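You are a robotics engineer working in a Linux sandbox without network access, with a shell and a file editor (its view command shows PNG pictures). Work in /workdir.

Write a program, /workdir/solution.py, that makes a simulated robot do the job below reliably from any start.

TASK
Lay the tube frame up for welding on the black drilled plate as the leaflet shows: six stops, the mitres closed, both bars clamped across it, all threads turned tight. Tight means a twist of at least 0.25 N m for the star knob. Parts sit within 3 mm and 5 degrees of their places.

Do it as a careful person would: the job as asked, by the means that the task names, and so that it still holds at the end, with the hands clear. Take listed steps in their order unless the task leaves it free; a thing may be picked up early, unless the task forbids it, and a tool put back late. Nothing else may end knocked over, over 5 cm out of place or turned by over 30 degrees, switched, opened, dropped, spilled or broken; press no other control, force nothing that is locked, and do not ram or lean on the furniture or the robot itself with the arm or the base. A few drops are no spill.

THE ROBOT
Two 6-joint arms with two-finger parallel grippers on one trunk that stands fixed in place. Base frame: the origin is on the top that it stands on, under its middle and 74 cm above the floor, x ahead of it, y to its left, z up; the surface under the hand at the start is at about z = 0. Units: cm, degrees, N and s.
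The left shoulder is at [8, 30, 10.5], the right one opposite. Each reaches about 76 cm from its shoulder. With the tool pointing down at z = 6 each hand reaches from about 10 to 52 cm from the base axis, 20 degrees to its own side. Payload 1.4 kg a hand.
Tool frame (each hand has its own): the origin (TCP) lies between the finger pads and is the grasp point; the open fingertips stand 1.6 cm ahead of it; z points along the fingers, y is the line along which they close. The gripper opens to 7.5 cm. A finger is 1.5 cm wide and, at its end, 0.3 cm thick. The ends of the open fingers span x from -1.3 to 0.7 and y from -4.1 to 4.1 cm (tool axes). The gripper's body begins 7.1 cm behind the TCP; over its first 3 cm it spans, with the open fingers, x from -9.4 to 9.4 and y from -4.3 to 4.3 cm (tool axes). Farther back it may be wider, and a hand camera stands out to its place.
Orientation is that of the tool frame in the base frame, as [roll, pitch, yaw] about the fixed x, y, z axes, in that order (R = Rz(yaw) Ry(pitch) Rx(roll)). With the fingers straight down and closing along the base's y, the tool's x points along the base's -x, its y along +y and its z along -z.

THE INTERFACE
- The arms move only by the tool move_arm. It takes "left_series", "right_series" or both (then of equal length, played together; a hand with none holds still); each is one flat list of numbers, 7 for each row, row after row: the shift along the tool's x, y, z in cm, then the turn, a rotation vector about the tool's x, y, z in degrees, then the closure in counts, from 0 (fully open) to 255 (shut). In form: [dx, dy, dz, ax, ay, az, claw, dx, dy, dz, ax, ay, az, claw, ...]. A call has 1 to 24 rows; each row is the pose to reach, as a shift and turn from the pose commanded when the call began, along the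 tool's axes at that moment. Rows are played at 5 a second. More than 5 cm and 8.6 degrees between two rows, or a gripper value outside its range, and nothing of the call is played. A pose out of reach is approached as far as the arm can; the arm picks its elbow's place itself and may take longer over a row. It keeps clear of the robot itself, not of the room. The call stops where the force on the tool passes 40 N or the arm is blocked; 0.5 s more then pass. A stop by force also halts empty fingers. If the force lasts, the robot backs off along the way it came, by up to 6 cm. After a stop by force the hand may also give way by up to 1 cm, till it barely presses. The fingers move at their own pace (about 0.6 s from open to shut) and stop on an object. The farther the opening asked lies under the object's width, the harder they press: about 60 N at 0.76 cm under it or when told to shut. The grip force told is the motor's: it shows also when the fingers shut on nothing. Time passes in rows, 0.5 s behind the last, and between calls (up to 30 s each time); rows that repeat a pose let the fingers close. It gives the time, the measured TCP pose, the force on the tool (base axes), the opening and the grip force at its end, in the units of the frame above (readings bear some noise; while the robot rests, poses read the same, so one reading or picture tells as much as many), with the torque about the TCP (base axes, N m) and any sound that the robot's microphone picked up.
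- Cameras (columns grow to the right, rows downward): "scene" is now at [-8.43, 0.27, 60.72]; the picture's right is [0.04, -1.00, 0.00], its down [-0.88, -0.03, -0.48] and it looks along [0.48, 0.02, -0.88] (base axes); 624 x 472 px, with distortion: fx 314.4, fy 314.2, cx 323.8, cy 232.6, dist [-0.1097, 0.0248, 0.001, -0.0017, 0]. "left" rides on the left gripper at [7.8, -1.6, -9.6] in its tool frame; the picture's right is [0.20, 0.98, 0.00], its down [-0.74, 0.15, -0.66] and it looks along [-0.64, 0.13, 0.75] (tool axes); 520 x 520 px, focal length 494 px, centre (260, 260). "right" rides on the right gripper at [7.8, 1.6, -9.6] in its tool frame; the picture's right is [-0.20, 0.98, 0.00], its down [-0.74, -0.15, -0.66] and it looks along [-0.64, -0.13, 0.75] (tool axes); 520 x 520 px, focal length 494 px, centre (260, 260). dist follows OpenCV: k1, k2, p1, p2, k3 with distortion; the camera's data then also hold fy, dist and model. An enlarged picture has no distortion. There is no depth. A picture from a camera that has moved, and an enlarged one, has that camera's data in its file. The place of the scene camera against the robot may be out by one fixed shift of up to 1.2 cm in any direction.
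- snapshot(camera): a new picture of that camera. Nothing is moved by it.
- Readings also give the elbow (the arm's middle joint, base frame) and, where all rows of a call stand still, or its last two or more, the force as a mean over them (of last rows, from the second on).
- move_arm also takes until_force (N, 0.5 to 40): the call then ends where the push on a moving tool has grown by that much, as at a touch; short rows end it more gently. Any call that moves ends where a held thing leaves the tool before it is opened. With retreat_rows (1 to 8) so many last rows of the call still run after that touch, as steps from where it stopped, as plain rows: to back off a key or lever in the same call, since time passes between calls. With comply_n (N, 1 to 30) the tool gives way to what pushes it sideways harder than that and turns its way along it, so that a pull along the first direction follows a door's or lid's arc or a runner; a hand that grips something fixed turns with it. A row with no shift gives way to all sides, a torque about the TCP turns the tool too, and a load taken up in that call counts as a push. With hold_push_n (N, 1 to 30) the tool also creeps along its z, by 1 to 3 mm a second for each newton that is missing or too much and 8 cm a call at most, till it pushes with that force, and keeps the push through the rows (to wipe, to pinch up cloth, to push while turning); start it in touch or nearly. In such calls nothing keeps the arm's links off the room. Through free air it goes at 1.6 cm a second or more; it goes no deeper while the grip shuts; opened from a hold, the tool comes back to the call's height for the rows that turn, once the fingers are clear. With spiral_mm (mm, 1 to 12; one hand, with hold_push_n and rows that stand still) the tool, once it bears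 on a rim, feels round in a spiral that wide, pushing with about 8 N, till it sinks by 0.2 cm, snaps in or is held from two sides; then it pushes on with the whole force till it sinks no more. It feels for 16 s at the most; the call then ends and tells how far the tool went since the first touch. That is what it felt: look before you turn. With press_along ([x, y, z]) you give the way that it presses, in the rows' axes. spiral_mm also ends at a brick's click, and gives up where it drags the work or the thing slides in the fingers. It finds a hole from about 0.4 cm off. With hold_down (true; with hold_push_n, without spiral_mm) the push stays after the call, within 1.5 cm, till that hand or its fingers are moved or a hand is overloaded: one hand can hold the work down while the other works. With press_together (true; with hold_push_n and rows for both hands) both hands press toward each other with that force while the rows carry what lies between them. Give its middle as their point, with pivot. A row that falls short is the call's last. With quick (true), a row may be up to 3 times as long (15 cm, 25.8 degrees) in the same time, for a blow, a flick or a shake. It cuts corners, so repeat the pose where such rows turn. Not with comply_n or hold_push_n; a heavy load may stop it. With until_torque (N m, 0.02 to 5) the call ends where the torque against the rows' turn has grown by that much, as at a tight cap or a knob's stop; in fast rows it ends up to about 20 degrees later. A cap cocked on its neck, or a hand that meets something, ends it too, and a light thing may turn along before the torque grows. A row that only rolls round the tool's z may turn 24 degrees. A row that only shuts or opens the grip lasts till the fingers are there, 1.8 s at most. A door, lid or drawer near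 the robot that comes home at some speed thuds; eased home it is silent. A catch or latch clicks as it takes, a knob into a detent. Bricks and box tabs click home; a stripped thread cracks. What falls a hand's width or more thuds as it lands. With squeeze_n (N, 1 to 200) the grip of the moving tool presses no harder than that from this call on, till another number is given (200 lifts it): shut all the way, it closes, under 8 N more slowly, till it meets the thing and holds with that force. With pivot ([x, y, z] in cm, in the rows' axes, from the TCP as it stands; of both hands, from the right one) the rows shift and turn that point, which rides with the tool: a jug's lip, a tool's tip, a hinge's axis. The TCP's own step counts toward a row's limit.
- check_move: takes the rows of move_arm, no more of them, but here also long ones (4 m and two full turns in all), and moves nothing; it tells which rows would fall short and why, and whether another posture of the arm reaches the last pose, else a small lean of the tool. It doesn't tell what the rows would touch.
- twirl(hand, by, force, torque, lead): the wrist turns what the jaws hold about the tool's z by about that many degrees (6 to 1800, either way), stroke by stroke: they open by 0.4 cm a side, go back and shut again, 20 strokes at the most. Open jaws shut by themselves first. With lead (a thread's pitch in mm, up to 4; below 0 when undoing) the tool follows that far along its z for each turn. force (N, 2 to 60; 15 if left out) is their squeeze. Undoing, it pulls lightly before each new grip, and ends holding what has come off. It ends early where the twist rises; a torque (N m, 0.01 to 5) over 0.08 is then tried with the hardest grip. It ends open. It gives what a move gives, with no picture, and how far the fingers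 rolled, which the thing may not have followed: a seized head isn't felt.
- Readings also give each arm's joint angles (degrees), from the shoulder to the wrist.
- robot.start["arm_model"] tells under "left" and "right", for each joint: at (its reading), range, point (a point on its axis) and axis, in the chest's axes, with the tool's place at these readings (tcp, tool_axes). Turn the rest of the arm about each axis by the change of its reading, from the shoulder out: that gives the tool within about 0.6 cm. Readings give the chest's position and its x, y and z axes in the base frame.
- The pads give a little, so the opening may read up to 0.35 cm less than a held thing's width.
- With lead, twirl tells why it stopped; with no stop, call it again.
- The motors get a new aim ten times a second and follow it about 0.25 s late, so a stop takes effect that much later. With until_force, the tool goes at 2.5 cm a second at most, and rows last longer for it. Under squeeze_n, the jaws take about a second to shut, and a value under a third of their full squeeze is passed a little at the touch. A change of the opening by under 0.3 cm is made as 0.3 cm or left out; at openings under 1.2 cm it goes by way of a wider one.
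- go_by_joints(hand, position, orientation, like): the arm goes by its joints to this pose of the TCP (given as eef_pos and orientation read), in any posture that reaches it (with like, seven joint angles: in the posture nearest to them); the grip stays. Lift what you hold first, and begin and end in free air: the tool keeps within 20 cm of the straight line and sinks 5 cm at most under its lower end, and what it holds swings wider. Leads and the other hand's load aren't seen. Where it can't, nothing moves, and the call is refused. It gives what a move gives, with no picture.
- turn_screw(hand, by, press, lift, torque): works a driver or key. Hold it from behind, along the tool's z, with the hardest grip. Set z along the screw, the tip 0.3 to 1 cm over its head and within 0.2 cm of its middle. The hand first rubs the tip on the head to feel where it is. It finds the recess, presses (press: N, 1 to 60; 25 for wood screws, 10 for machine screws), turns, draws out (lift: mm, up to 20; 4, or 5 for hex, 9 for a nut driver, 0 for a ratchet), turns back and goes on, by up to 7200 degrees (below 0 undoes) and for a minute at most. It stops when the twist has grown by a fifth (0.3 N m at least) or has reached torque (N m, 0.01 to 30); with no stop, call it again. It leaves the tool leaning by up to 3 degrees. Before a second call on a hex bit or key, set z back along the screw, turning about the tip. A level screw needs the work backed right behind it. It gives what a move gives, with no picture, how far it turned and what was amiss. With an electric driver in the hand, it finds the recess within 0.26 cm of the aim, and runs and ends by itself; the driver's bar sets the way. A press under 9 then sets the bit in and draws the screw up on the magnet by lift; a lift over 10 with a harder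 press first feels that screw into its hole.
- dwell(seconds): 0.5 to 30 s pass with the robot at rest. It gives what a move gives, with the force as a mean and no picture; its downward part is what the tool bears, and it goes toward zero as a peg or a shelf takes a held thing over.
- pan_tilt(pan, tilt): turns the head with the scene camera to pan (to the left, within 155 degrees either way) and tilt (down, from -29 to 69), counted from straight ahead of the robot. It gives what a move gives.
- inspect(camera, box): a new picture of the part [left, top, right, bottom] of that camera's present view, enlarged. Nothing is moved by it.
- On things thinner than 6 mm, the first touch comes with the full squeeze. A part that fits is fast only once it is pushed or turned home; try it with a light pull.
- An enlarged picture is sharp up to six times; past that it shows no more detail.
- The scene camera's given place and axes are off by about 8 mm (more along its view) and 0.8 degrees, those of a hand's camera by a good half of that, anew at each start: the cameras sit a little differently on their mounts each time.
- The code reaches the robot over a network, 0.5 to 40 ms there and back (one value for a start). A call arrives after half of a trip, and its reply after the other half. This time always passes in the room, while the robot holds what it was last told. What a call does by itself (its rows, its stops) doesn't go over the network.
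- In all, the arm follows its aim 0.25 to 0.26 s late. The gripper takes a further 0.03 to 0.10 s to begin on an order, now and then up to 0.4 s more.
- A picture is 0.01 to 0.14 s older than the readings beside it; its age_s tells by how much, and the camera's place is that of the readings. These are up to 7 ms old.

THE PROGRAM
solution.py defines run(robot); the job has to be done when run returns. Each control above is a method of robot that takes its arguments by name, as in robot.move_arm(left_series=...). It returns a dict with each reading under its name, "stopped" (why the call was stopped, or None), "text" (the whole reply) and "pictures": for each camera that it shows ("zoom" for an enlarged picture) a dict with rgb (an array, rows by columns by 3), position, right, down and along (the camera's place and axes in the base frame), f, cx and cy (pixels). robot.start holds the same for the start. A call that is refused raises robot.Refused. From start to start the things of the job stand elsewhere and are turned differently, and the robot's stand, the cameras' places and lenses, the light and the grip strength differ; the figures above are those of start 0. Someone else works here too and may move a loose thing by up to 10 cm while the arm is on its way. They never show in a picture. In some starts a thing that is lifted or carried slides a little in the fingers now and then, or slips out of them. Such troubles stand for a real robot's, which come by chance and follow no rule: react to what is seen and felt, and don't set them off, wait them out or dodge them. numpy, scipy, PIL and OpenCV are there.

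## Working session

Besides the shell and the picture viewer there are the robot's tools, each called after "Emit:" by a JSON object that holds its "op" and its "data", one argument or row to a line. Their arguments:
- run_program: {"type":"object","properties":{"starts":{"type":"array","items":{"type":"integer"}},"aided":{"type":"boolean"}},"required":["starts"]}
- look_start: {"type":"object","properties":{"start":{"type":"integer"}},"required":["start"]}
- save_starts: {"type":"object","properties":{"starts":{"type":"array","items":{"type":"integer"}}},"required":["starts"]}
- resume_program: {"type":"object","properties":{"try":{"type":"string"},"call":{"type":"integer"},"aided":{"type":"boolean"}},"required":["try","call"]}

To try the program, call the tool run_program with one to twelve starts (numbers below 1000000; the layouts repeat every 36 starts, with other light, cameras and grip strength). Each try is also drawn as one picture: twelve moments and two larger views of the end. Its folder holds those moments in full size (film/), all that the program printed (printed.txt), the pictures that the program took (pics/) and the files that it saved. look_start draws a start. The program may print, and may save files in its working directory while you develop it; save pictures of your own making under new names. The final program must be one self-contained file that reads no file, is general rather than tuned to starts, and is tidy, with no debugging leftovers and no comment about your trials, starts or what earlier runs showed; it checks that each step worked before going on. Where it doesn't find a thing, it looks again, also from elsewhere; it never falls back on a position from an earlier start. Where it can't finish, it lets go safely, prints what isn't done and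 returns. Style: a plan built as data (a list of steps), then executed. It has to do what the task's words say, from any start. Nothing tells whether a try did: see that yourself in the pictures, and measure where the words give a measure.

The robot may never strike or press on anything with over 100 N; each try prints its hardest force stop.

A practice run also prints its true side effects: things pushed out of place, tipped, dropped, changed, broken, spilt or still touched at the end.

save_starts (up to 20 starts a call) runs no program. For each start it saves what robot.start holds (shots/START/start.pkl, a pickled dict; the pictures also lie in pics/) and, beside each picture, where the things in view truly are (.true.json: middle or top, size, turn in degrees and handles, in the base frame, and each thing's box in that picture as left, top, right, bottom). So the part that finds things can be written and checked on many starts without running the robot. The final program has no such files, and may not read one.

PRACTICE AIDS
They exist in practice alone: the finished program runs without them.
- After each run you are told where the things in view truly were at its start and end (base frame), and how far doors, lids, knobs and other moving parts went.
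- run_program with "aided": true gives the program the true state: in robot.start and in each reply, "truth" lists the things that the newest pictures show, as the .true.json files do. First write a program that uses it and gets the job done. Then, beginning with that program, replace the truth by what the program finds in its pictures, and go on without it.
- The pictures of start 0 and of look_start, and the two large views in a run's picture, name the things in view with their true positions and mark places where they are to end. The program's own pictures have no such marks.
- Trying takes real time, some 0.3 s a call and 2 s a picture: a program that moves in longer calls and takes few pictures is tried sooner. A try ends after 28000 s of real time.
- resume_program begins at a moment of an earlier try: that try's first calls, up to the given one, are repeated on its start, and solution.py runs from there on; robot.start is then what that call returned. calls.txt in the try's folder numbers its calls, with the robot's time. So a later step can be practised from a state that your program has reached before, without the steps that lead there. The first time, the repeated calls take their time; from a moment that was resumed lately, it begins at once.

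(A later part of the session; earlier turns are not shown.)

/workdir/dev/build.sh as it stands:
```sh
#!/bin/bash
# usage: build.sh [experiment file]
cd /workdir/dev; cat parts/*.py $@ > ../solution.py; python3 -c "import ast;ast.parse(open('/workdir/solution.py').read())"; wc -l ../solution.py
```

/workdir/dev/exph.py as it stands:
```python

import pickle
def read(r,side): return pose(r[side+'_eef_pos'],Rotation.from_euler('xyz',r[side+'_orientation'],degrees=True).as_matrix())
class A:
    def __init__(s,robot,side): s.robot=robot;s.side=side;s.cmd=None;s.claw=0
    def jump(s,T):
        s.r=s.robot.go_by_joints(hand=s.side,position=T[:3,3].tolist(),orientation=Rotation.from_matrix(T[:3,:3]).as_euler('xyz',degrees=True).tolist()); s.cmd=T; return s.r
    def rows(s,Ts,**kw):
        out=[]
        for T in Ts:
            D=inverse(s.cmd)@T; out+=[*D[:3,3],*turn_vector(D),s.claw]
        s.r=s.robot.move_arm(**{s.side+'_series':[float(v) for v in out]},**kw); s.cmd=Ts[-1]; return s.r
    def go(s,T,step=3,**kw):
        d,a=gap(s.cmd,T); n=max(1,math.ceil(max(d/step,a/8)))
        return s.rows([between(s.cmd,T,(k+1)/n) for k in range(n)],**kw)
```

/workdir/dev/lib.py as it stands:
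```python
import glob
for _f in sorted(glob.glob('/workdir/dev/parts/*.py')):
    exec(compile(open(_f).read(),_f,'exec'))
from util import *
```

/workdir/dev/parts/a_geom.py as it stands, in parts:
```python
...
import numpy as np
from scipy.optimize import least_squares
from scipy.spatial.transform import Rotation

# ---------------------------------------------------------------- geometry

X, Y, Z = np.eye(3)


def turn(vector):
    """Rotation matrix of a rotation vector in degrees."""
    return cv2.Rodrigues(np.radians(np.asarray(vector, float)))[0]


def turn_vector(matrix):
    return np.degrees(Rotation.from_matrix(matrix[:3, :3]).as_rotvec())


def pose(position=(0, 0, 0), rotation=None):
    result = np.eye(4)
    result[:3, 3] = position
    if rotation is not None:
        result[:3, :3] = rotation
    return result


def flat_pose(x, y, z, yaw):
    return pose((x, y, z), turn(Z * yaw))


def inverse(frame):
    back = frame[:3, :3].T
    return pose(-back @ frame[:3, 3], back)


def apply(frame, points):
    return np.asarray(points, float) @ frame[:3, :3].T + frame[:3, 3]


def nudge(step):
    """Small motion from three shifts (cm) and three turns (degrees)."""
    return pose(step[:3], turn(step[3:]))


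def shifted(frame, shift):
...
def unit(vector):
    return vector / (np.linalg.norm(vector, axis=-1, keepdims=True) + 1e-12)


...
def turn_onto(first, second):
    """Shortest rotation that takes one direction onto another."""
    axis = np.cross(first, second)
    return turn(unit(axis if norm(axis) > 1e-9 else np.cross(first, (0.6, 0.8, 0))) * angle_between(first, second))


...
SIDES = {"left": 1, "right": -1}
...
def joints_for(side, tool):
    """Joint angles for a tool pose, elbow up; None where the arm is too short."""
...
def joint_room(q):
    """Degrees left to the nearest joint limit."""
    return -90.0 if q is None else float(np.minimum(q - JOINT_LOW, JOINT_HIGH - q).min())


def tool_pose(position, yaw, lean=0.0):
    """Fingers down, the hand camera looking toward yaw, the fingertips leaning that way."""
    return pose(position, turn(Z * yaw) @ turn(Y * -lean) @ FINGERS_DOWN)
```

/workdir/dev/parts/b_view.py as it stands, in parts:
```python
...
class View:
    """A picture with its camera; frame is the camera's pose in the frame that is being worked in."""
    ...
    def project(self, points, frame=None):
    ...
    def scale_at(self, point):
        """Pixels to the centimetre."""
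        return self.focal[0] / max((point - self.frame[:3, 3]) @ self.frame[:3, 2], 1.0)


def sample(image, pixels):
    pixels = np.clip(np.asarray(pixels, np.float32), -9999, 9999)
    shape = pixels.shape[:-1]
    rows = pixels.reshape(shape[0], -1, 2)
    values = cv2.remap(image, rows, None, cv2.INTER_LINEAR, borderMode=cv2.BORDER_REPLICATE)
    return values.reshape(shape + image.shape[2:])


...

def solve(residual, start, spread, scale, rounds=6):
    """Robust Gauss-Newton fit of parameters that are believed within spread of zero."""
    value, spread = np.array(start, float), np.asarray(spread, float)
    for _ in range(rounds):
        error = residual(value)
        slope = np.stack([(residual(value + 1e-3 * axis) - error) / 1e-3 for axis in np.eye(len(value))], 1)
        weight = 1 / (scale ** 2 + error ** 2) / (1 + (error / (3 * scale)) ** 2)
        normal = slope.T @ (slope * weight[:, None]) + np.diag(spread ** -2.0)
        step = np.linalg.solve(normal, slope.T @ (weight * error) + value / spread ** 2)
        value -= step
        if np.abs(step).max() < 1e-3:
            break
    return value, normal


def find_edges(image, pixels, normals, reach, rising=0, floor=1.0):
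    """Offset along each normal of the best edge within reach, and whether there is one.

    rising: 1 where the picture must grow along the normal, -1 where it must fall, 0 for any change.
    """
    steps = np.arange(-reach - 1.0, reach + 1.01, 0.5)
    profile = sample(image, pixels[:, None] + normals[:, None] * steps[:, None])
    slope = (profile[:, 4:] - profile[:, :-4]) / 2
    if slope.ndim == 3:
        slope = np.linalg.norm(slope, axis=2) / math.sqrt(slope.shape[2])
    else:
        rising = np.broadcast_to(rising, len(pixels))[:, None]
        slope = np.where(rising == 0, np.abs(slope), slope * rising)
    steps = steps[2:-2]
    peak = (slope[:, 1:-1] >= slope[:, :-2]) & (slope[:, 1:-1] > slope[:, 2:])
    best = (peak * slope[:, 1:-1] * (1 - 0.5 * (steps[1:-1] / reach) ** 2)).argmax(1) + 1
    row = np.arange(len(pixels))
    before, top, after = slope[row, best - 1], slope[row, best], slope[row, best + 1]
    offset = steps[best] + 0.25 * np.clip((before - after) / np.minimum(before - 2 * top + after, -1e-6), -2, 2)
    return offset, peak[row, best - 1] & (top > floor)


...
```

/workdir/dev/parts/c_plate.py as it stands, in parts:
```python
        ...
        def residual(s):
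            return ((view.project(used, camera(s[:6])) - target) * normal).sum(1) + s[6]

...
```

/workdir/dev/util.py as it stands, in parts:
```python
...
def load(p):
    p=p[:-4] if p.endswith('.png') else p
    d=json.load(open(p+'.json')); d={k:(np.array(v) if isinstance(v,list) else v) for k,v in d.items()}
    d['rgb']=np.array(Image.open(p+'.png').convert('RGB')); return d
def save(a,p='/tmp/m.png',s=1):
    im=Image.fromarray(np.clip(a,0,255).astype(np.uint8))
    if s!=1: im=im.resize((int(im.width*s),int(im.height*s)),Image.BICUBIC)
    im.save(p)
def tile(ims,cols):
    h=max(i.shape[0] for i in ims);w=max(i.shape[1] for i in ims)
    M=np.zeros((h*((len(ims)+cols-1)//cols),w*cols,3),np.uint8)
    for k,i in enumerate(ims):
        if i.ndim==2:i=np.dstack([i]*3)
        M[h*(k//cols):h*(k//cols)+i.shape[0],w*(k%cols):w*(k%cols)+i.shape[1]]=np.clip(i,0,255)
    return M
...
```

View /tmp/m.png

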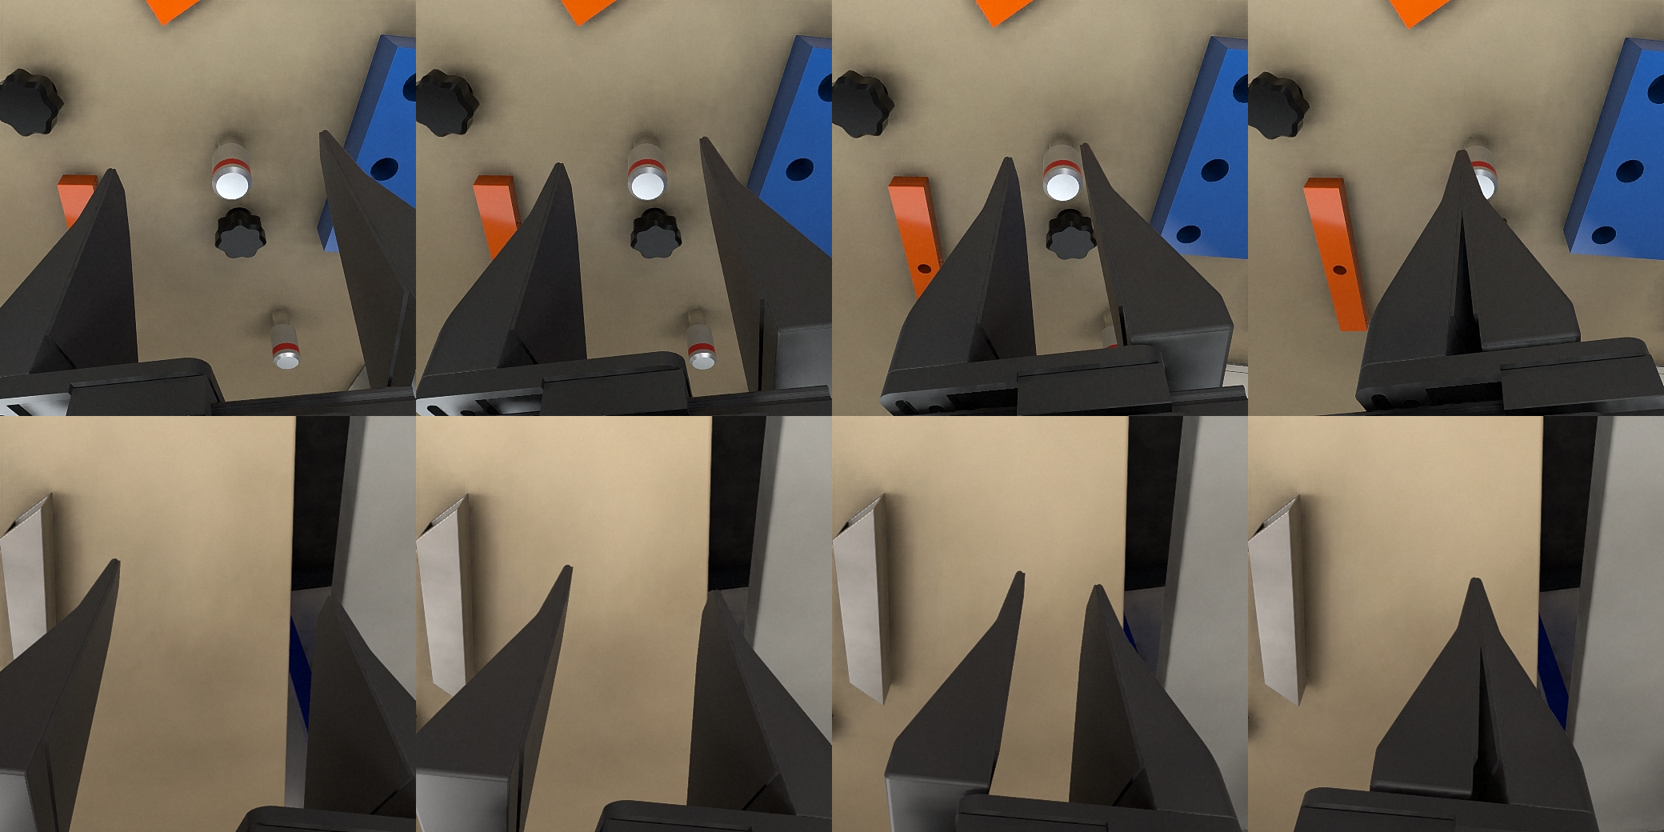

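```bash
cd /workdir/dev; cat > exp3.py <<'E'

def run(robot):
    sv=View(robot.start['pictures']['scene'])
    arms={s:A(robot,s) for s in SIDES}
    arms['left'].jump(tool_pose((8,58,20),90,15))
    a=arms['right']; out=[]
    eye=sv.frame[:3,3]
    rng=np.random.default_rng(0)
    for name,axis in (('+y',Y),('-y',-Y),('+x',X),('-x',-X),('+z',Z)):
        best=None
        for k in range(40000):
            p=np.array([rng.uniform(15,32),rng.uniform(-15,10),rng.uniform(16,38)])
            d=unit(eye-p)
            R=turn(d*rng.uniform(0,360))@turn_onto(axis,d)
            T=pose(p,R)@pose((2,0,8))
            q=joints_for('right',T)
            if joint_room(q)>3:
                pts=apply(T,[(0,0,2),(9,0,-10),(-9,0,-10)])
                if pts[:,2].min()>13 and pts[:,0].max()<40 and pts[:,0].min()>8:
                    c=joint_room(q)
                    if best is None or c>best[0]: best=(c,T)
        if best is None: print(name,'none'); continue
        try: r=a.jump(best[1])
        except robot.Refused as e: print(name,e); continue
        for claw in (0,170):
            a.claw=claw; r=a.rows([a.cmd]*4)
            T=read(r,'right'); c=apply(T,(-2,0,-9)); u=sv.project(c); s=sv.scale_at(c)*16
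            pic=robot.inspect(camera='scene',box=[int(u[0]-s),int(u[1]-s),int(u[0]+s),int(u[1]+s)])['pictures']['zoom']
            out.append((name,r['right_opening'],T,pic))
    pickle.dump(out,open('hand.pkl','wb'))
E
./build.sh exph.py exp3.py
```

```text
442 ../solution.py
```

Emit:
{"op": "run_program", "data": {
  "starts": [2]
}}

```text
start 2: the program crashed; ended at 8 s after 4 calls; force stops 0; side effects: none; picture: runs/006_start2/film.png
truly, at the start (base frame, cm): stop pin middle [7.0, -7.5, 2.7], turned 80.0 degrees; stop pin middle [48.6, -14.2, 2.7], turned 16.0 degrees; stop pin middle [53.6, -35.8, 2.7], turned -2.0 degrees; stop pin middle [13.0, -19.9, 2.7], turned -145.0 degrees; stop pin middle [20.6, -7.2, 2.7], turned -43.0 degrees; long mitred tube middle [37.2, 23.4, 1.3], turned -4.0 degrees; long mitred tube middle [38.5, 30.2, 1.3], turned -8.0 degrees; short mitred tube middle [31.4, 37.4, 1.3], turned 8.0 degrees; short mitred tube middle [25.7, 48.8, 1.3], turned 162.0 degrees; orange clamp bar middle [16.1, -42.6, 0.7], turned 136.0 degrees; orange clamp bar middle [40.0, -37.0, 0.7], turned 84.0 degrees; star knob middle [45.7, -20.7, 1.5], turned -5.0 degrees; star knob middle [42.7, -47.2, 1.5], turned -98.0 degrees; frame leaflet middle [64.0, -0.1, 13.3], turned -94.0 degrees
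truly, at the end (base frame, cm): stop pin middle [7.0, -7.5, 2.7], turned 80.0 degrees; stop pin middle [13.0, -19.9, 2.7], turned -145.0 degrees; stop pin middle [29.2, -43.7, 2.7], turned -120.0 degrees; stop pin middle [20.6, -7.2, 2.7], turned -43.0 degrees; long mitred tube middle [37.2, 23.4, 1.3], turned -4.0 degrees; long mitred tube middle [38.5, 30.2, 1.3], turned -8.0 degrees; short mitred tube middle [31.4, 37.4, 1.3], turned 8.0 degrees; short mitred tube middle [25.7, 48.8, 1.3], turned 162.0 degrees; orange clamp bar middle [16.1, -42.6, 0.7], turned 136.0 degrees; orange clamp bar middle [40.0, -37.0, 0.7], turned 84.0 degrees
Traceback (most recent call last):
  File "solution.py", line 440, in run
    pic=robot.inspect(camera='scene',box=[int(u[0]-s),int(u[1]-s),int(u[0]+s),int(u[1]+s)])['pictures']['zoom']
        ~~~~~~~~~~~~~^^^^^^^^^^^^^^^^^^^^^^^^^^^^^^^^^^^^^^^^^^^^^^^^^^^^^^^^^^^^^^^^^^^^^^
Refused: -13 is not a number from 0 to 472
```

```bash
cd /workdir/dev; sed -i 's/box=\[int(u\[0\]-s),int(u\[1\]-s),int(u\[0\]+s),int(u\[1\]+s)\]/box=[int(max(0,u[0]-s)),int(max(0,u[1]-s)),int(min(624,u[0]+s)),int(min(472,u[1]+s))]/' exp3.py; sed -i "s/    rng=np.random.default_rng(0)/    rng=np.random.default_rng(0); sv=View(robot.snapshot(camera='scene')['pictures']['scene'])/; s/rng.uniform(16,38)/rng.uniform(16,30)/" exp3.py; ./build.sh exph.py exp3.py
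```

```text
442 ../solution.py
```

Emit:
{"op": "run_program", "data": {
  "starts": [2],
  "aided": true
}}

```text
start 2: the program ran to its end; ended at 31 s after 17 calls; force stops 0; side effects: none; picture: runs/007_start2/film.png
truly, at the start (base frame, cm): stop pin middle [7.0, -7.5, 2.7], turned 80.0 degrees; stop pin middle [48.6, -14.2, 2.7], turned 16.0 degrees; stop pin middle [53.6, -35.8, 2.7], turned -2.0 degrees; stop pin middle [13.0, -19.9, 2.7], turned -145.0 degrees; stop pin middle [20.6, -7.2, 2.7], turned -43.0 degrees; long mitred tube middle [37.2, 23.4, 1.3], turned -4.0 degrees; long mitred tube middle [38.5, 30.2, 1.3], turned -8.0 degrees; short mitred tube middle [31.4, 37.4, 1.3], turned 8.0 degrees; short mitred tube middle [25.7, 48.8, 1.3], turned 162.0 degrees; orange clamp bar middle [16.1, -42.6, 0.7], turned 136.0 degrees; orange clamp bar middle [40.0, -37.0, 0.7], turned 84.0 degrees; star knob middle [45.7, -20.7, 1.5], turned -5.0 degrees; star knob middle [42.7, -47.2, 1.5], turned -98.0 degrees; frame leaflet middle [64.0, -0.1, 13.3], turned -94.0 degrees
truly, at the end (base frame, cm): stop pin middle [7.0, -7.5, 2.7], turned 80.0 degrees; stop pin middle [13.0, -19.9, 2.7], turned -145.0 degrees; stop pin middle [29.2, -43.7, 2.7], turned -120.0 degrees; stop pin middle [20.6, -7.2, 2.7], turned -43.0 degrees; long mitred tube middle [37.2, 23.4, 1.3], turned -4.0 degrees; long mitred tube middle [38.5, 30.2, 1.3], turned -8.0 degrees; short mitred tube middle [31.4, 37.4, 1.3], turned 8.0 degrees; short mitred tube middle [25.7, 48.8, 1.3], turned 162.0 degrees; orange clamp bar middle [16.1, -42.6, 0.7], turned 136.0 degrees; orange clamp bar middle [40.0, -37.0, 0.7], turned 84.0 degrees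; frame leaflet middle [64.0, -0.1, 13.3], turned -94.0 degrees
-y none
+z none
```

```bash
cd /workdir/dev; cat > /tmp/t1.py <<'E'
import sys; sys.path.insert(0,'/workdir/dev')
from lib import *
d=pickle.load(open('/workdir/runs/007_start2/hand.pkl','rb'))
ims=[]
for name,op,T,pic in d:
    v=View(pic); den=22
    a=np.arange(-14,14,1/den); z=np.arange(-27,4,1/den)
    A,Zz=np.meshgrid(a,z)
    if 'y' in name: g=np.stack([A,0*A,Zz],-1)
    else: g=np.stack([0*A-2,A,Zz],-1)
    im=sample(v.rgb.astype(np.float32),v.project(apply(T,g))); im=(255*(im/255)**0.55).astype(np.uint8).copy()
    for x in range(-14,14,2):
        for y in range(-26,4,2):
            cv2.circle(im,(int((x+14)*den),int((y+27)*den)),2,(0,255,0) if x==0 or y==0 else (255,0,0),-1)
    cv2.putText(im,f'{name} {op}',(5,20),0,0.7,(255,255,0),2)
    ims.append(im); print(name,apply(inverse(T),v.frame[:3,3]))
save(tile([ims[i] for i in (0,2,4,1,3,5)],3))
E
python3 /tmp/t1.py
```

```text
+y [-2.019 41.24  -8.344]
+y [-2.026 41.238 -8.317]
+x [42.604 -0.378 -8.46 ]
+x [42.565 -0.28  -8.443]
-x [-46.667  -0.041  -7.795]
-x [-46.673   0.033  -7.802]
```

View /tmp/m.png

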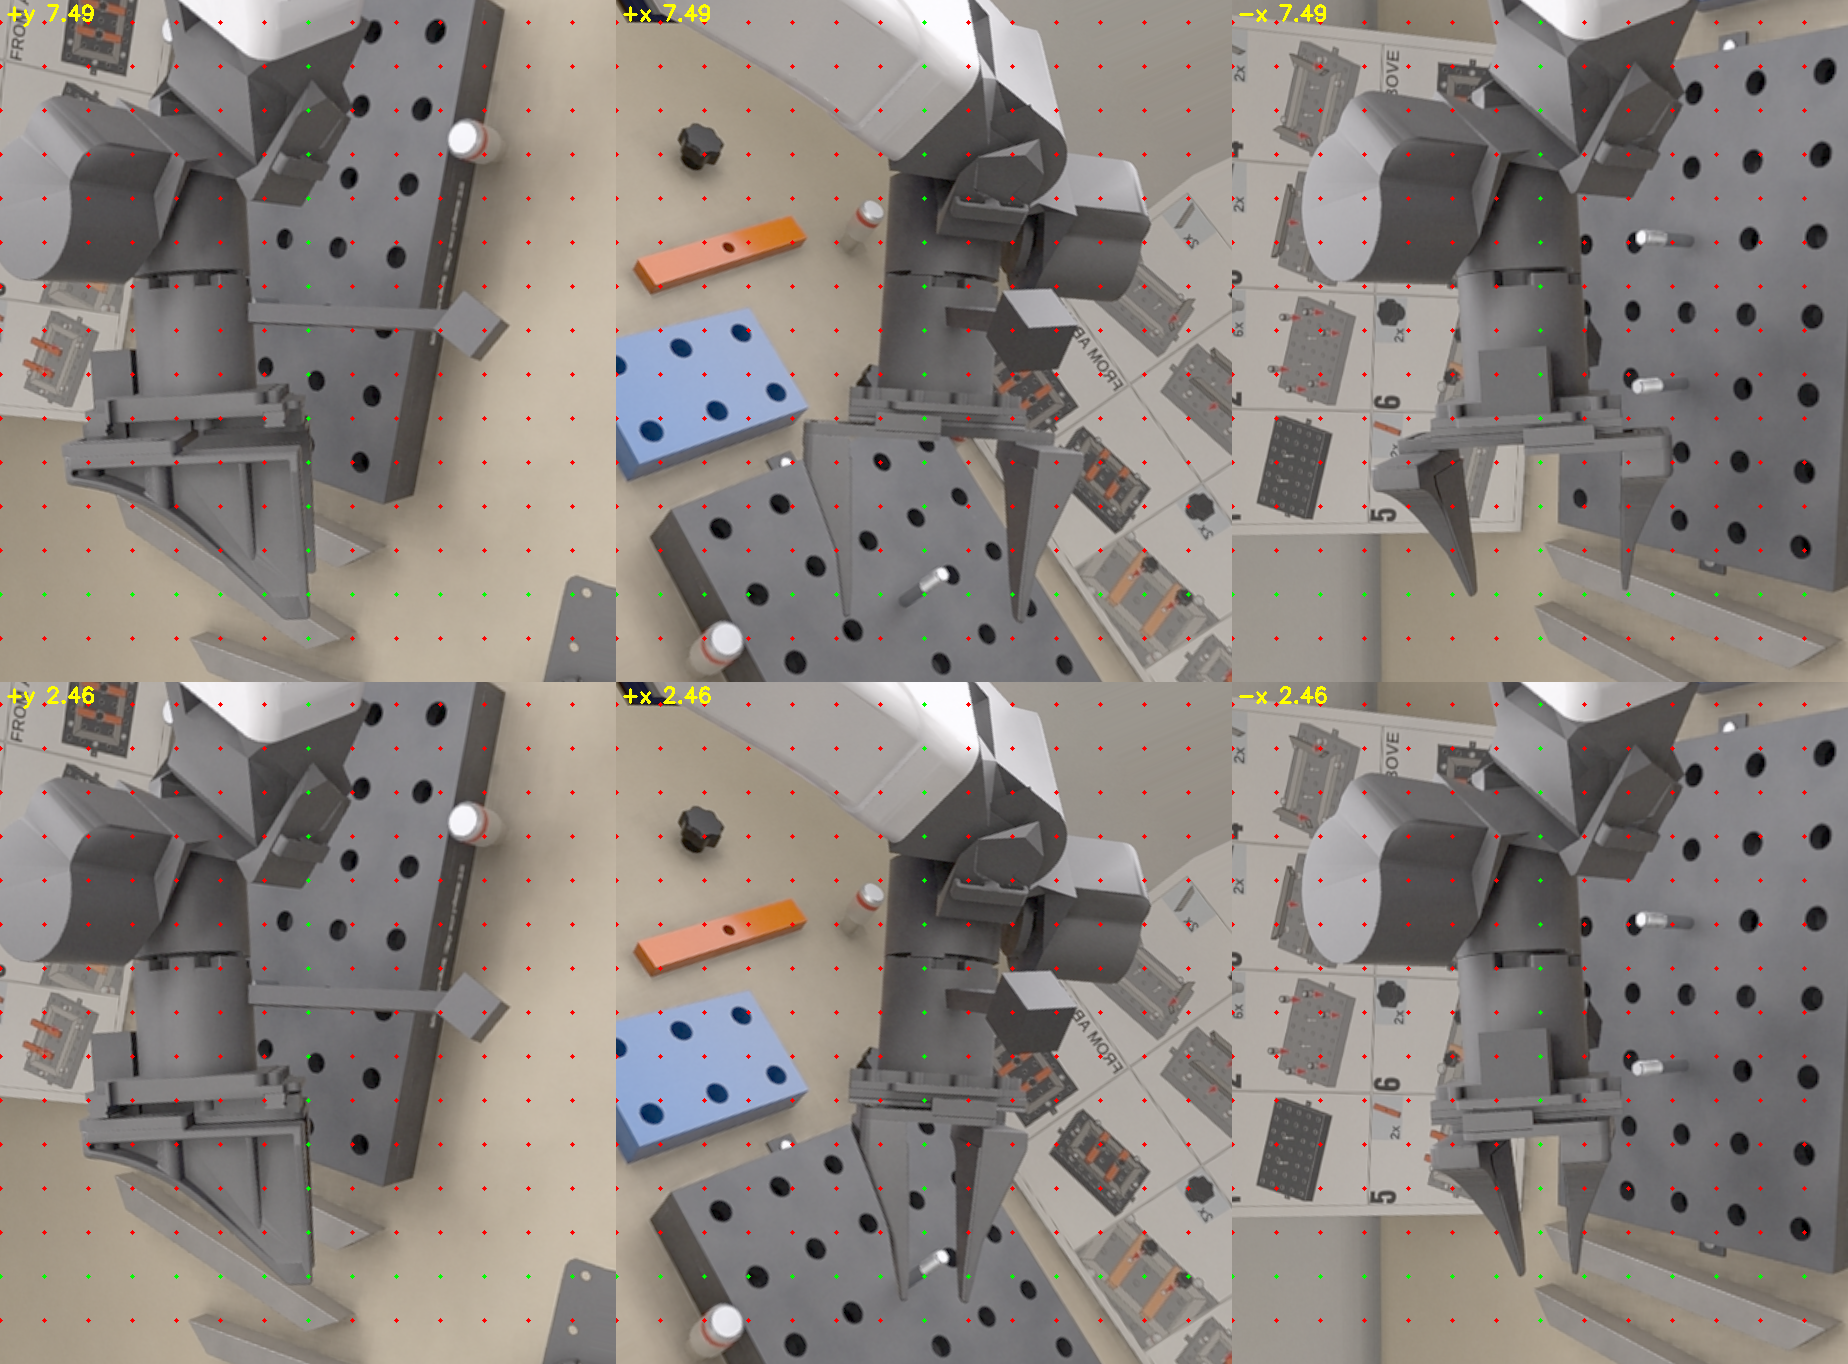

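```bash
cd /workdir/dev; cat > /tmp/t1.py <<'E'
import sys; sys.path.insert(0,'/workdir/dev')
from lib import *
for s in range(18):
    for f in glob.glob(f'/workdir/shots/{s}/pics/*scene*.true.json'):
        for it in json.load(open(f))['things']:
            if 'cup' in it['name']: print(s,it)
ims=[]
for run in ('3','10','15'):
    d=pickle.load(open(f'/workdir/runs/005_start{run}/calib.pkl','rb'))
    for pic,t in d['scene'][2:]:
        v=View(pic); 
        if t['name'] in('stop pin','star knob'):
            u=v.project(np.array(t['centre'])); h=int(v.scale_at(np.array(t['centre']))*4.5)
            im=cv2.getRectSubPix(v.rgb,(2*h,2*h),tuple(u)); ims.append(cv2.resize(im,(260,260),interpolation=cv2.INTER_CUBIC))
print(v.rgb.shape,v.focal)
save(tile(ims[:24],6))
E
python3 /tmp/t1.py
```

```text
12 {'name': 'yellow spatter cup', 'centre': [30.5, 67.5, 1.7], 'size': [5.0, 4.0, 3.4], 'yaw': -82.0, 'tilt': 0, 'foot_top_z': [0.0, 3.4], 'box': [-6, 288, -1, 305]}
(471, 624, 3) [2054.5 2054.5]
```

View /tmp/m.png

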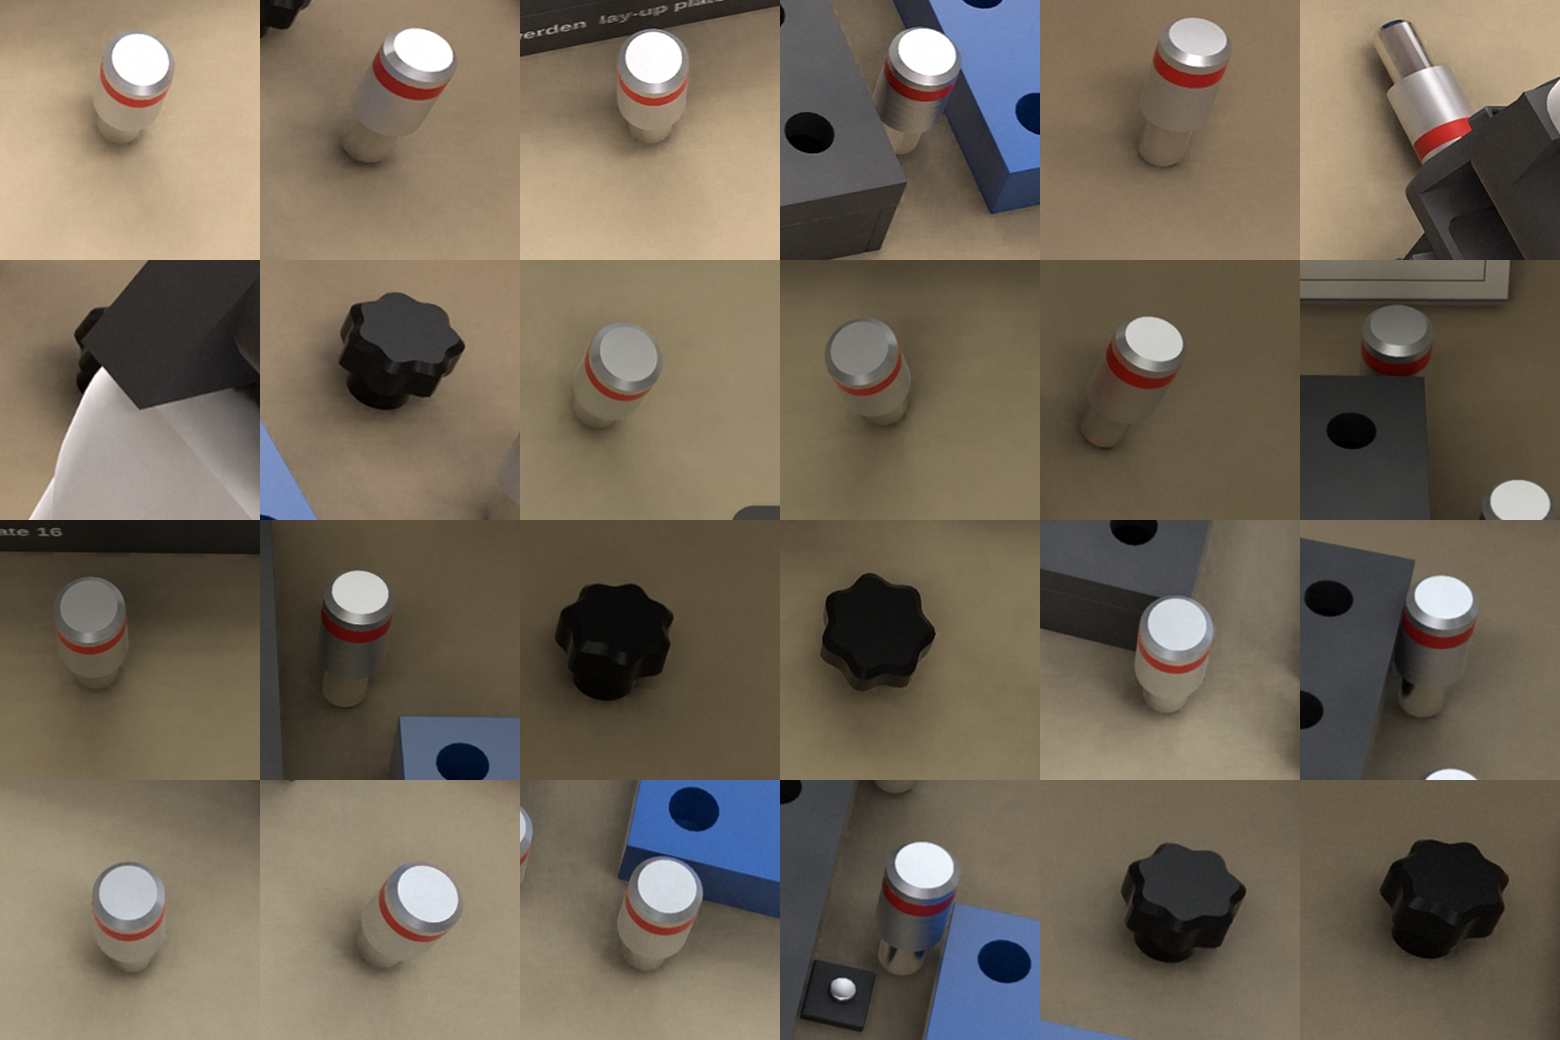

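```bash
cd /workdir/dev; cat > /tmp/t1.py <<'E'
import sys; sys.path.insert(0,'/workdir/dev')
from lib import *
ims=[]
for run in ('3','10','15'):
    d=pickle.load(open(f'/workdir/runs/005_start{run}/calib.pkl','rb'))
    ims.append(d['scene'][1][0]['rgb'])
    k=0
    for pic,t in d['scene'][2:]:
        if 'tube' in t['name'] and k<3 and (k==0 or 'short' in t['name'] or run=='10'): ims.append(pic['rgb']); k+=1
    ims=ims[:3*(len(ims)//3)] if len(ims)%3 and len(ims)>3*(('3','10','15').index(run)+1) else ims
save(tile(ims[:9],3),s=0.9)
E
python3 /tmp/t1.py
```

```text
(no output)
```

View /tmp/m.png

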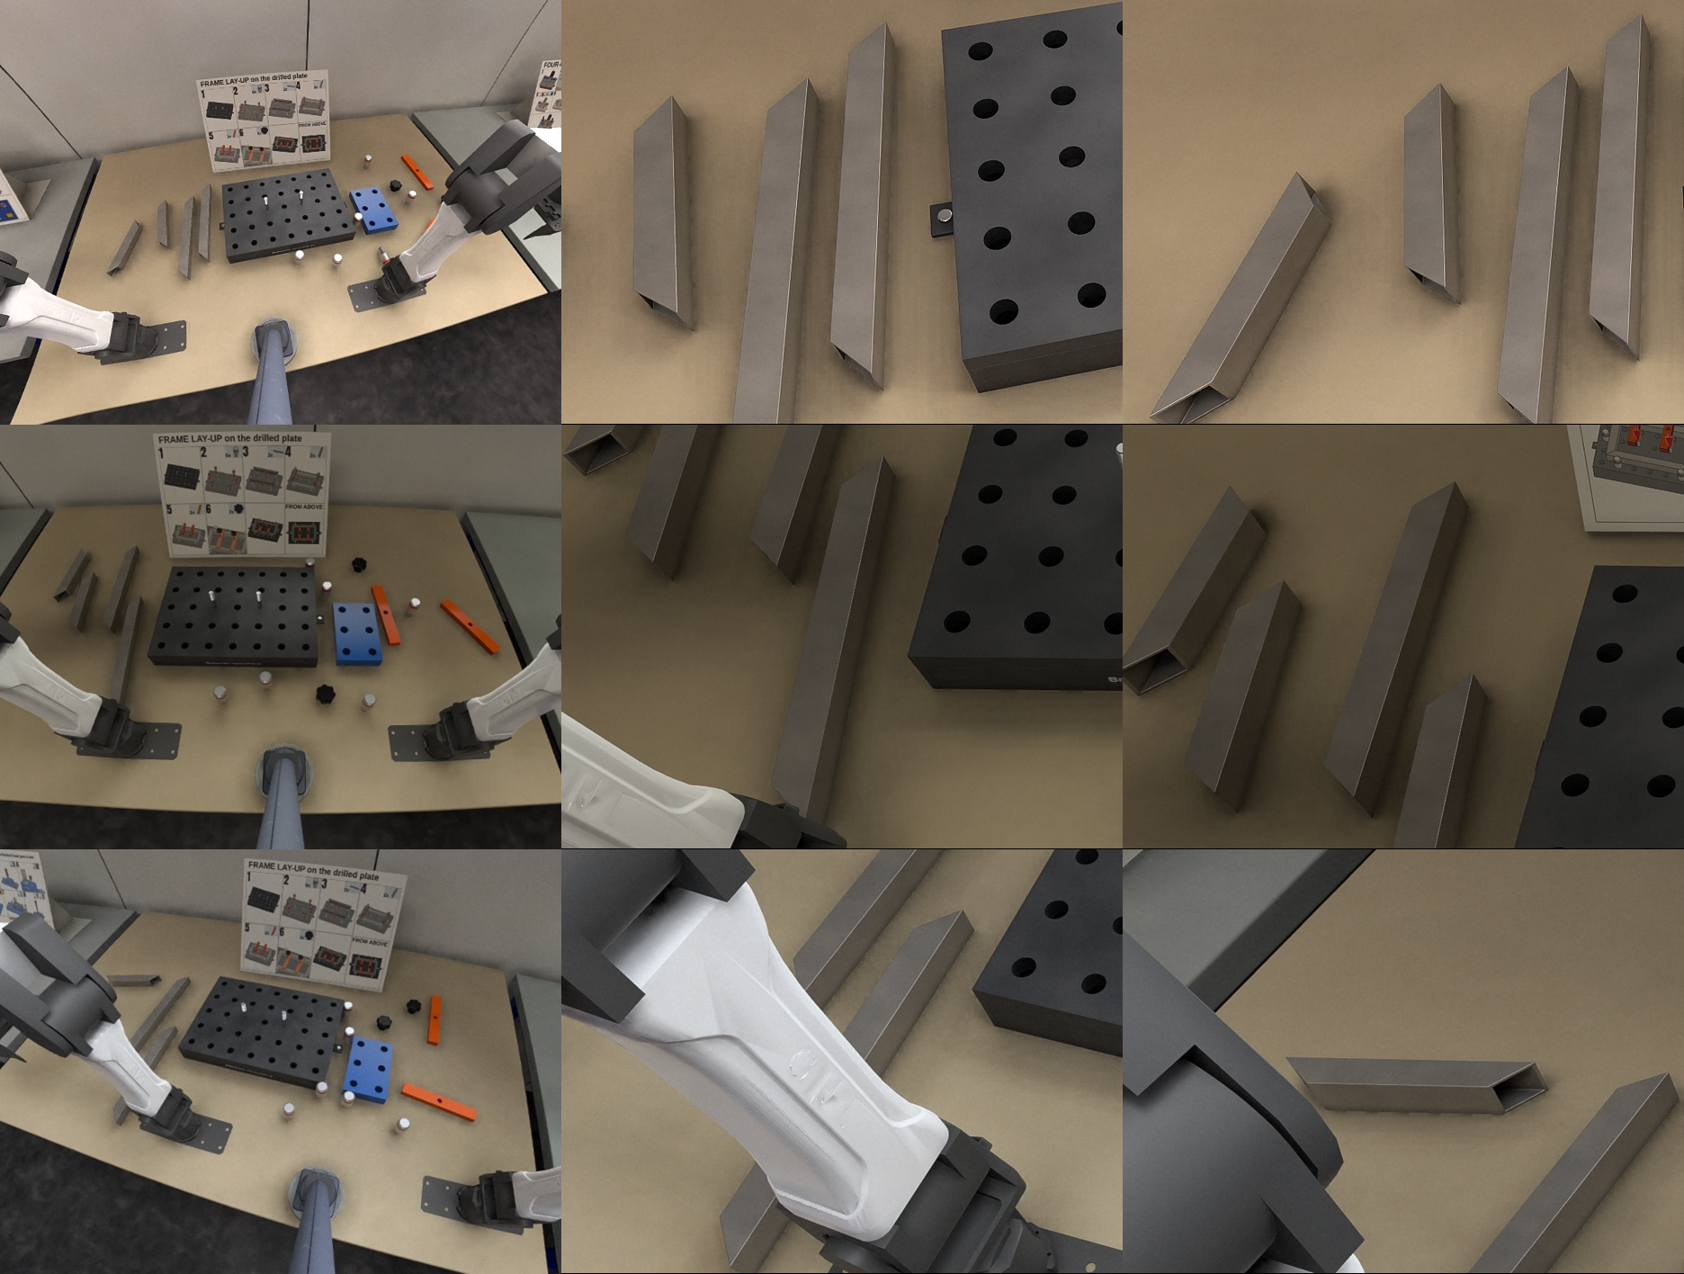

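```bash
cd /workdir/dev; python3 - <<'E'
s=open('parts/a_geom.py').read()
head=s[:s.index('# ---------------------------------------------------------------- geometry')]
head=head.replace("from scipy.optimize import least_squares\n","from scipy.spatial import ConvexHull\n")
body='''# ---------------------------------------------------------------- geometry

X, Y, Z = np.eye(3)


def norm(vector):
    return float(np.linalg.norm(vector))


def unit(vector):
    return vector / (np.linalg.norm(vector, axis=-1, keepdims=True) + 1e-12)


def wrap(angle, period=360.0):
    return (angle + period / 2) % period - period / 2


def heading(vector):
    return np.degrees(np.arctan2(vector[..., 1], vector[..., 0]))


def angle_between(first, second):
    return np.degrees(np.arccos(np.clip((unit(first) * unit(second)).sum(-1), -1, 1)))


def turn(vector):
    """Rotation matrix of a rotation vector in degrees."""
    return cv2.Rodrigues(np.radians(np.asarray(vector, float)))[0]


def turn_vector(matrix):
    return np.degrees(Rotation.from_matrix(matrix[..., :3, :3]).as_rotvec())


def turn_onto(first, second):
    """Shortest rotation that takes one direction onto another."""
    axis = np.cross(first, second)
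    return turn(unit(axis if norm(axis) > 1e-9 else np.cross(first, (0.6, 0.8, 0))) * angle_between(first, second))


def pose(position=(0, 0, 0), rotation=None):
    result = np.eye(4)
    result[:3, 3] = position
    if rotation is not None:
        result[:3, :3] = rotation
    return result


def hinge(axis, angles, position=(0, 0, 0)):
    """Poses that are turned about x, y or z (axis 0, 1 or 2) by each of the angles."""
    angles = np.radians(angles)
    result = np.tile(pose(position), angles.shape + (1, 1))
    a, b = (axis + 1) % 3, (axis + 2) % 3
    result[..., a, a] = result[..., b, b] = np.cos(angles)
    result[..., b, a] = np.sin(angles)
    result[..., a, b] = -np.sin(angles)
    return result


def flat_pose(x, y, z, yaw):
    return hinge(2, yaw, (x, y, z))


def inverse(frame):
    return np.linalg.inv(frame)


def apply(frame, points):
    return np.asarray(points, float) @ frame[:3, :3].T + frame[:3, 3]


def nudge(step):
    """Small motion from three shifts (cm) and three turns (degrees)."""
    return pose(step[:3], turn(step[3:6]))


def nudge_about(pivot, step):
    return pivot @ nudge(step) @ inverse(pivot)


def step_of(motion):
    return np.concatenate([motion[..., :3, 3], turn_vector(motion)], -1)


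def shifted(frame, shift):
    return pose(shift) @ frame


def between(first, second, share):
    return first @ nudge(step_of(inverse(first) @ second) * share)


def gap(first, second):
    """Distance (cm) and angle (degrees) between two poses."""
    step = step_of(inverse(first) @ second)
    return norm(step[:3]), norm(step[3:])


def ring(radius, z, count):
    angles = np.arange(count) * 2 * np.pi / count
    return np.stack([radius * np.cos(angles), radius * np.sin(angles), np.full(count, float(z))], 1)


def solve(residual, start, spread, scale, rounds=6):
    """Robust Gauss-Newton fit of parameters that are believed within spread of zero; also gives their certainty."""
    value, spread = np.array(start, float), np.asarray(spread, float)
    for _ in range(rounds):
        error = residual(value)
        slope = np.stack([(residual(value + 1e-3 * axis) - error) / 1e-3 for axis in np.eye(len(value))], 1)
        weight = 1 / (scale ** 2 + error ** 2) / (1 + (error / (3 * scale)) ** 2)
        certainty = slope.T @ (slope * weight[:, None]) + np.diag(spread ** -2.0)
        step = np.linalg.solve(certainty, slope.T @ (weight * error) + value / spread ** 2)
        value -= step
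        if np.abs(step).max() < 1e-3:
            break
    return value, certainty


# ---------------------------------------------------------------- solids
# A solid is convex and is kept as its outward planes; a slab is given by its eight corners.


def slab(xs, ys, zs, top_xs=None, top_ys=None):
    """Corners of a box, whose face at the second z may have other spans."""
    spans = ((xs, ys), (top_xs or xs, top_ys or ys))
    return np.array([[[(x, y, z) for x in span[0]] for y in span[1]] for z, span in zip(zs, spans)], float)


def skin_of(corners, spacing):
    """Points all over a slab's faces."""
    counts = [math.ceil(np.linalg.norm(np.diff(corners, axis=k), axis=3).max() / spacing) + 1 for k in range(3)]
    shares = [np.stack([1 - share, share], 1) for share in (np.linspace(0, 1, count) for count in counts)]
    outer = np.ones(counts, bool)
    outer[1:-1, 1:-1, 1:-1] = False
    return np.einsum("ia,jb,kc,abcd->ijkd", *shares, corners)[outer]


def solid(corners):
    return np.unique(ConvexHull(np.reshape(corners, (-1, 3))).equations.round(5), axis=0)


def post(radius, low, high):
    return solid([ring(radius * 1.035, z, 12) for z in (low, high)])


def moved(planes, frame):
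    return planes @ inverse(frame)


def distance_to(solids, points):
    """Distance of each point from the nearest solid, negative inside; a little short near corners."""
    flat = np.reshape(points, (-1, 3)).T.astype(np.float32)
    nearest = np.full(flat.shape[1], 99.0, np.float32)
    for planes in solids:
        planes = planes.astype(np.float32)
        nearest = np.minimum(nearest, (planes[:, :3] @ flat + planes[:, 3:]).max(0))
    return nearest.reshape(np.shape(points)[:-1])


def screened(solids, points, eye, margin):
    """Which points lie behind a solid, grown by margin, as seen from the eye."""
    hidden = np.zeros(len(points), bool)
    for planes in solids:
        start = points @ planes[:, :3].T + planes[:, 3] - margin
        rate = planes[:, :3] @ eye + planes[:, 3] - margin - start
        cross = -start / np.where(np.abs(rate) < 1e-9, 1e-9, rate)
        hidden |= np.where(rate <= -1e-9, cross, 0).max(1).clip(0) < np.where(rate > -1e-9, cross, 1).min(1).clip(None, 1)
    return hidden


# ---------------------------------------------------------------- kinematics
# Joints: pan, shoulder, elbow, wrist, swing, roll, counted alike on both arms.

SIDES = {"left": 1, "right": -1}
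ARM_FOOT = np.array([6.0, 30.0, 0.0])
SHOULDER = np.array([2.0, 0.0, 10.5])
UPPER_ARM = np.array([0.0, 0.0, 26.4])
FOREARM = np.array([24.5, 0.0, 6.0])
WRIST = np.array([0.0, 0.0, -7.4])
HAND = np.array([-4.4, 0.0, -16.63])
FINGERS_DOWN = np.diag([-1.0, 1.0, -1.0])
JOINT_AXES = (2, 1, 1, 1, 0, 2)
JOINT_ZERO = (0, 0, 90, 90, 0, 0)
JOINT_LOW = np.array([-148.0, -88.0, 2.0, -88.0, -88.0, -118.0])
JOINT_HIGH = np.array([148.0, 118.0, 175.0, 88.0, 88.0, 118.0])
LINK_MASSES = [(1, 1.47, (0, 0, 13)), (2, 0.98, (12, 0, 5)), (3, 0.47, (0, 0, -5)), (4, 0.4, (0, 0, 0)),
               (5, 0.8, (0.5, 0, -5))]
LINK_SLABS = [(0, slab((-4.5, 5.5), (-4.5, 4.5), (0, 14))),
              (1, slab((-3.5, 3.5), (-4, 4), (-3, 29.5), None, (-5, 5))),
              (2, slab((-3.5, 27), (-4, 4), (1.5, 9.5))),
              (3, slab((-3.5, 8), (-3.5, 3.5), (-11, 3.5)))]
FINGER_TIP = 1.6
FULL_OPENING = 7.5


def arm_foot(side):
    return ARM_FOOT * (1, SIDES[side], 1)


def links(side, q):
    """Frames of the six joints and of the tool."""
    frames = [np.eye(4)]
    for k, offset in enumerate((arm_foot(side), SHOULDER, UPPER_ARM, FOREARM, WRIST, 0 * Z)):
        frames.append(frames[-1] @ hinge(JOINT_AXES[k], np.asarray(q)[..., k] - JOINT_ZERO[k], offset))
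    return frames[1:] + [frames[-1] @ pose(HAND, FINGERS_DOWN)]


def forward(side, q):
    return links(side, q)[-1]


def joints_for(side, tool):
    """Joint angles for tool poses, elbow up; not a number where the arm is too short."""
    hand = tool @ inverse(pose(HAND, FINGERS_DOWN))
    centre = hand[..., :3, 3] - arm_foot(side)
    pan = heading(centre)
    local = hinge(2, -pan) @ hand
    pitch = np.arctan2(local[..., 0, 2], local[..., 2, 2])
    swing = -np.arcsin(np.clip(local[..., 1, 2], -1, 1))
    roll = np.arctan2(local[..., 1, 0], local[..., 1, 1])
    out = np.hypot(centre[..., 0], centre[..., 1]) - WRIST[2] * np.sin(pitch) - SHOULDER[0]
    up = centre[..., 2] - WRIST[2] * np.cos(pitch) - SHOULDER[2]
    upper, fore = norm(UPPER_ARM), norm(FOREARM)
    cosine = (out * out + up * up - upper * upper - fore * fore) / (2 * upper * fore)
    bend = np.arccos(np.where(np.abs(cosine) > 1, np.nan, cosine))
    shoulder = np.arctan2(out, up) - np.arctan2(fore * np.sin(bend), upper + fore * cosine)
    elbow = bend + math.atan2(FOREARM[2], FOREARM[0])
    return np.degrees(np.stack([np.radians(pan), shoulder, elbow, pitch + np.pi - shoulder - elbow, swing, roll], -1))


def joint_room(q):
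    """Degrees left to the nearest joint limit."""
    return np.nan_to_num(np.minimum(q - JOINT_LOW, JOINT_HIGH - q).min(-1), nan=-90.0)


def joint_loads(side, q, payload):
    """Torques (N m) that the weight of arm and payload puts on the joints."""
    frames = links(side, q)
    torques = np.zeros(np.shape(q))
    for link, mass, centre in LINK_MASSES + [(6, payload, (0, 0, 0))]:
        point = frames[link][..., :3, :3] @ centre + frames[link][..., :3, 3]
        for k in range(min(link + 1, 6)):
            lever = np.cross(point - frames[k][..., :3, 3], -Z * mass * 0.0981)
            torques[..., k] += (lever * frames[k][..., :3, JOINT_AXES[k]]).sum(-1)
    return torques


def tool_pose(position, yaw, lean=0.0):
    """Fingers down, the hand camera looking toward yaw, the fingertips leaning that way."""
    return pose(position, turn(Z * yaw) @ turn(Y * -lean) @ FINGERS_DOWN)


def hand_slabs(opening):
    """The two fingers, the rails, the motor and the camera, in the tool frame."""
    inner = opening / 2
    rails = max(4.3, inner + 2.4)
    return [slab((-0.5, 0.7), (s * inner, s * (inner + 0.35)), (FINGER_TIP, -4.3),
                 (-9.4, 0.7), (s * inner, s * (inner + 2.0))) for s in (-1, 1)] + [
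        slab((-9.4, 0.7), (-rails, rails), (-8.5, -4.3)),
        slab((-7.4, -1.4), (-3, 3), (-20, -8.5)),
        slab((-1.4, 9.6), (-3, 3), (-12.6, -9.2))]
'''
open('parts/a_geom.py','w').write(head+body)
v=open('parts/b_view.py').read()
v=v[:v.index('def solve(')]+v[v.index('def find_edges('):]
open('parts/b_view.py','w').write(v)
E
cat > /tmp/t1.py <<'E'
import sys; sys.path.insert(0,'/workdir/dev')
from lib import *
d=pickle.load(open('/workdir/runs/007_start2/hand.pkl','rb'))
def draw(im,v,corners,col):
    c=v.project(corners)
    for ax in range(3):
        a=np.moveaxis(c,ax,0).reshape(2,-1,2)
        for p,q in zip(*a): cv2.line(im,tuple(p.round().astype(int)),tuple(q.round().astype(int)),col,1,cv2.LINE_AA)
ims=[]
for name,op,T,pic in d[::2]:
    v=View(pic); q=joints_for('right',T); print(q); im=(255*(v.rgb/255)**.6).astype(np.uint8).copy()
    L=links('right',q)
    for k,s in LINK_SLABS: draw(im,v,apply(L[k],s),(255,0,0))
    for s in hand_slabs(op): draw(im,v,apply(L[6],s),(0,255,0))
    ims.append(im)
for s in (0,12,15):
    st=pickle.load(open(f'/workdir/shots/{s}/start.pkl','rb')); v=View(st['pictures']['scene']); im=v.rgb.copy()
    for side in SIDES:
        T=pose(st[side+'_eef_pos'],Rotation.from_euler('xyz',st[side+'_orientation'],degrees=True).as_matrix()); L=links(side,joints_for(side,T))
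        for k,s in LINK_SLABS: draw(im,v,apply(L[k],s),(255,0,0))
    ims.append(im)
save(tile(ims,3))
for q in ([0,-25,70,60,0,0],[0,15,60,60,0,0],[0,-10,70,50,0,0],[0,25,75,80,0,0],[0,0,80,60,0,0]): print(q,forward('left',np.array(q,float))[:3,3]-arm_foot('left'),sum(q[1:4])-180)
E
python3 /tmp/t1.py
```

```text
[ 65.488   0.716 121.135 -36.106  38.455 -53.37 ]
[ 33.915 -13.672 110.996  56.441  55.394 -84.316]
[ 57.968  -4.955 123.415 -33.482  38.044  43.873]
[0, -25, 70, 60, 0, 0] [25.997  0.    45.524] -75
[0, 15, 60, 60, 0, 0] [44.826  0.    28.034] -45
[0, -10, 70, 50, 0, 0] [36.709  0.    41.592] -70
[0, 25, 75, 80, 0, 0] [33.927  0.    12.051] 0
[0, 0, 80, 60, 0, 0] [37.161  0.    25.827] -40
```

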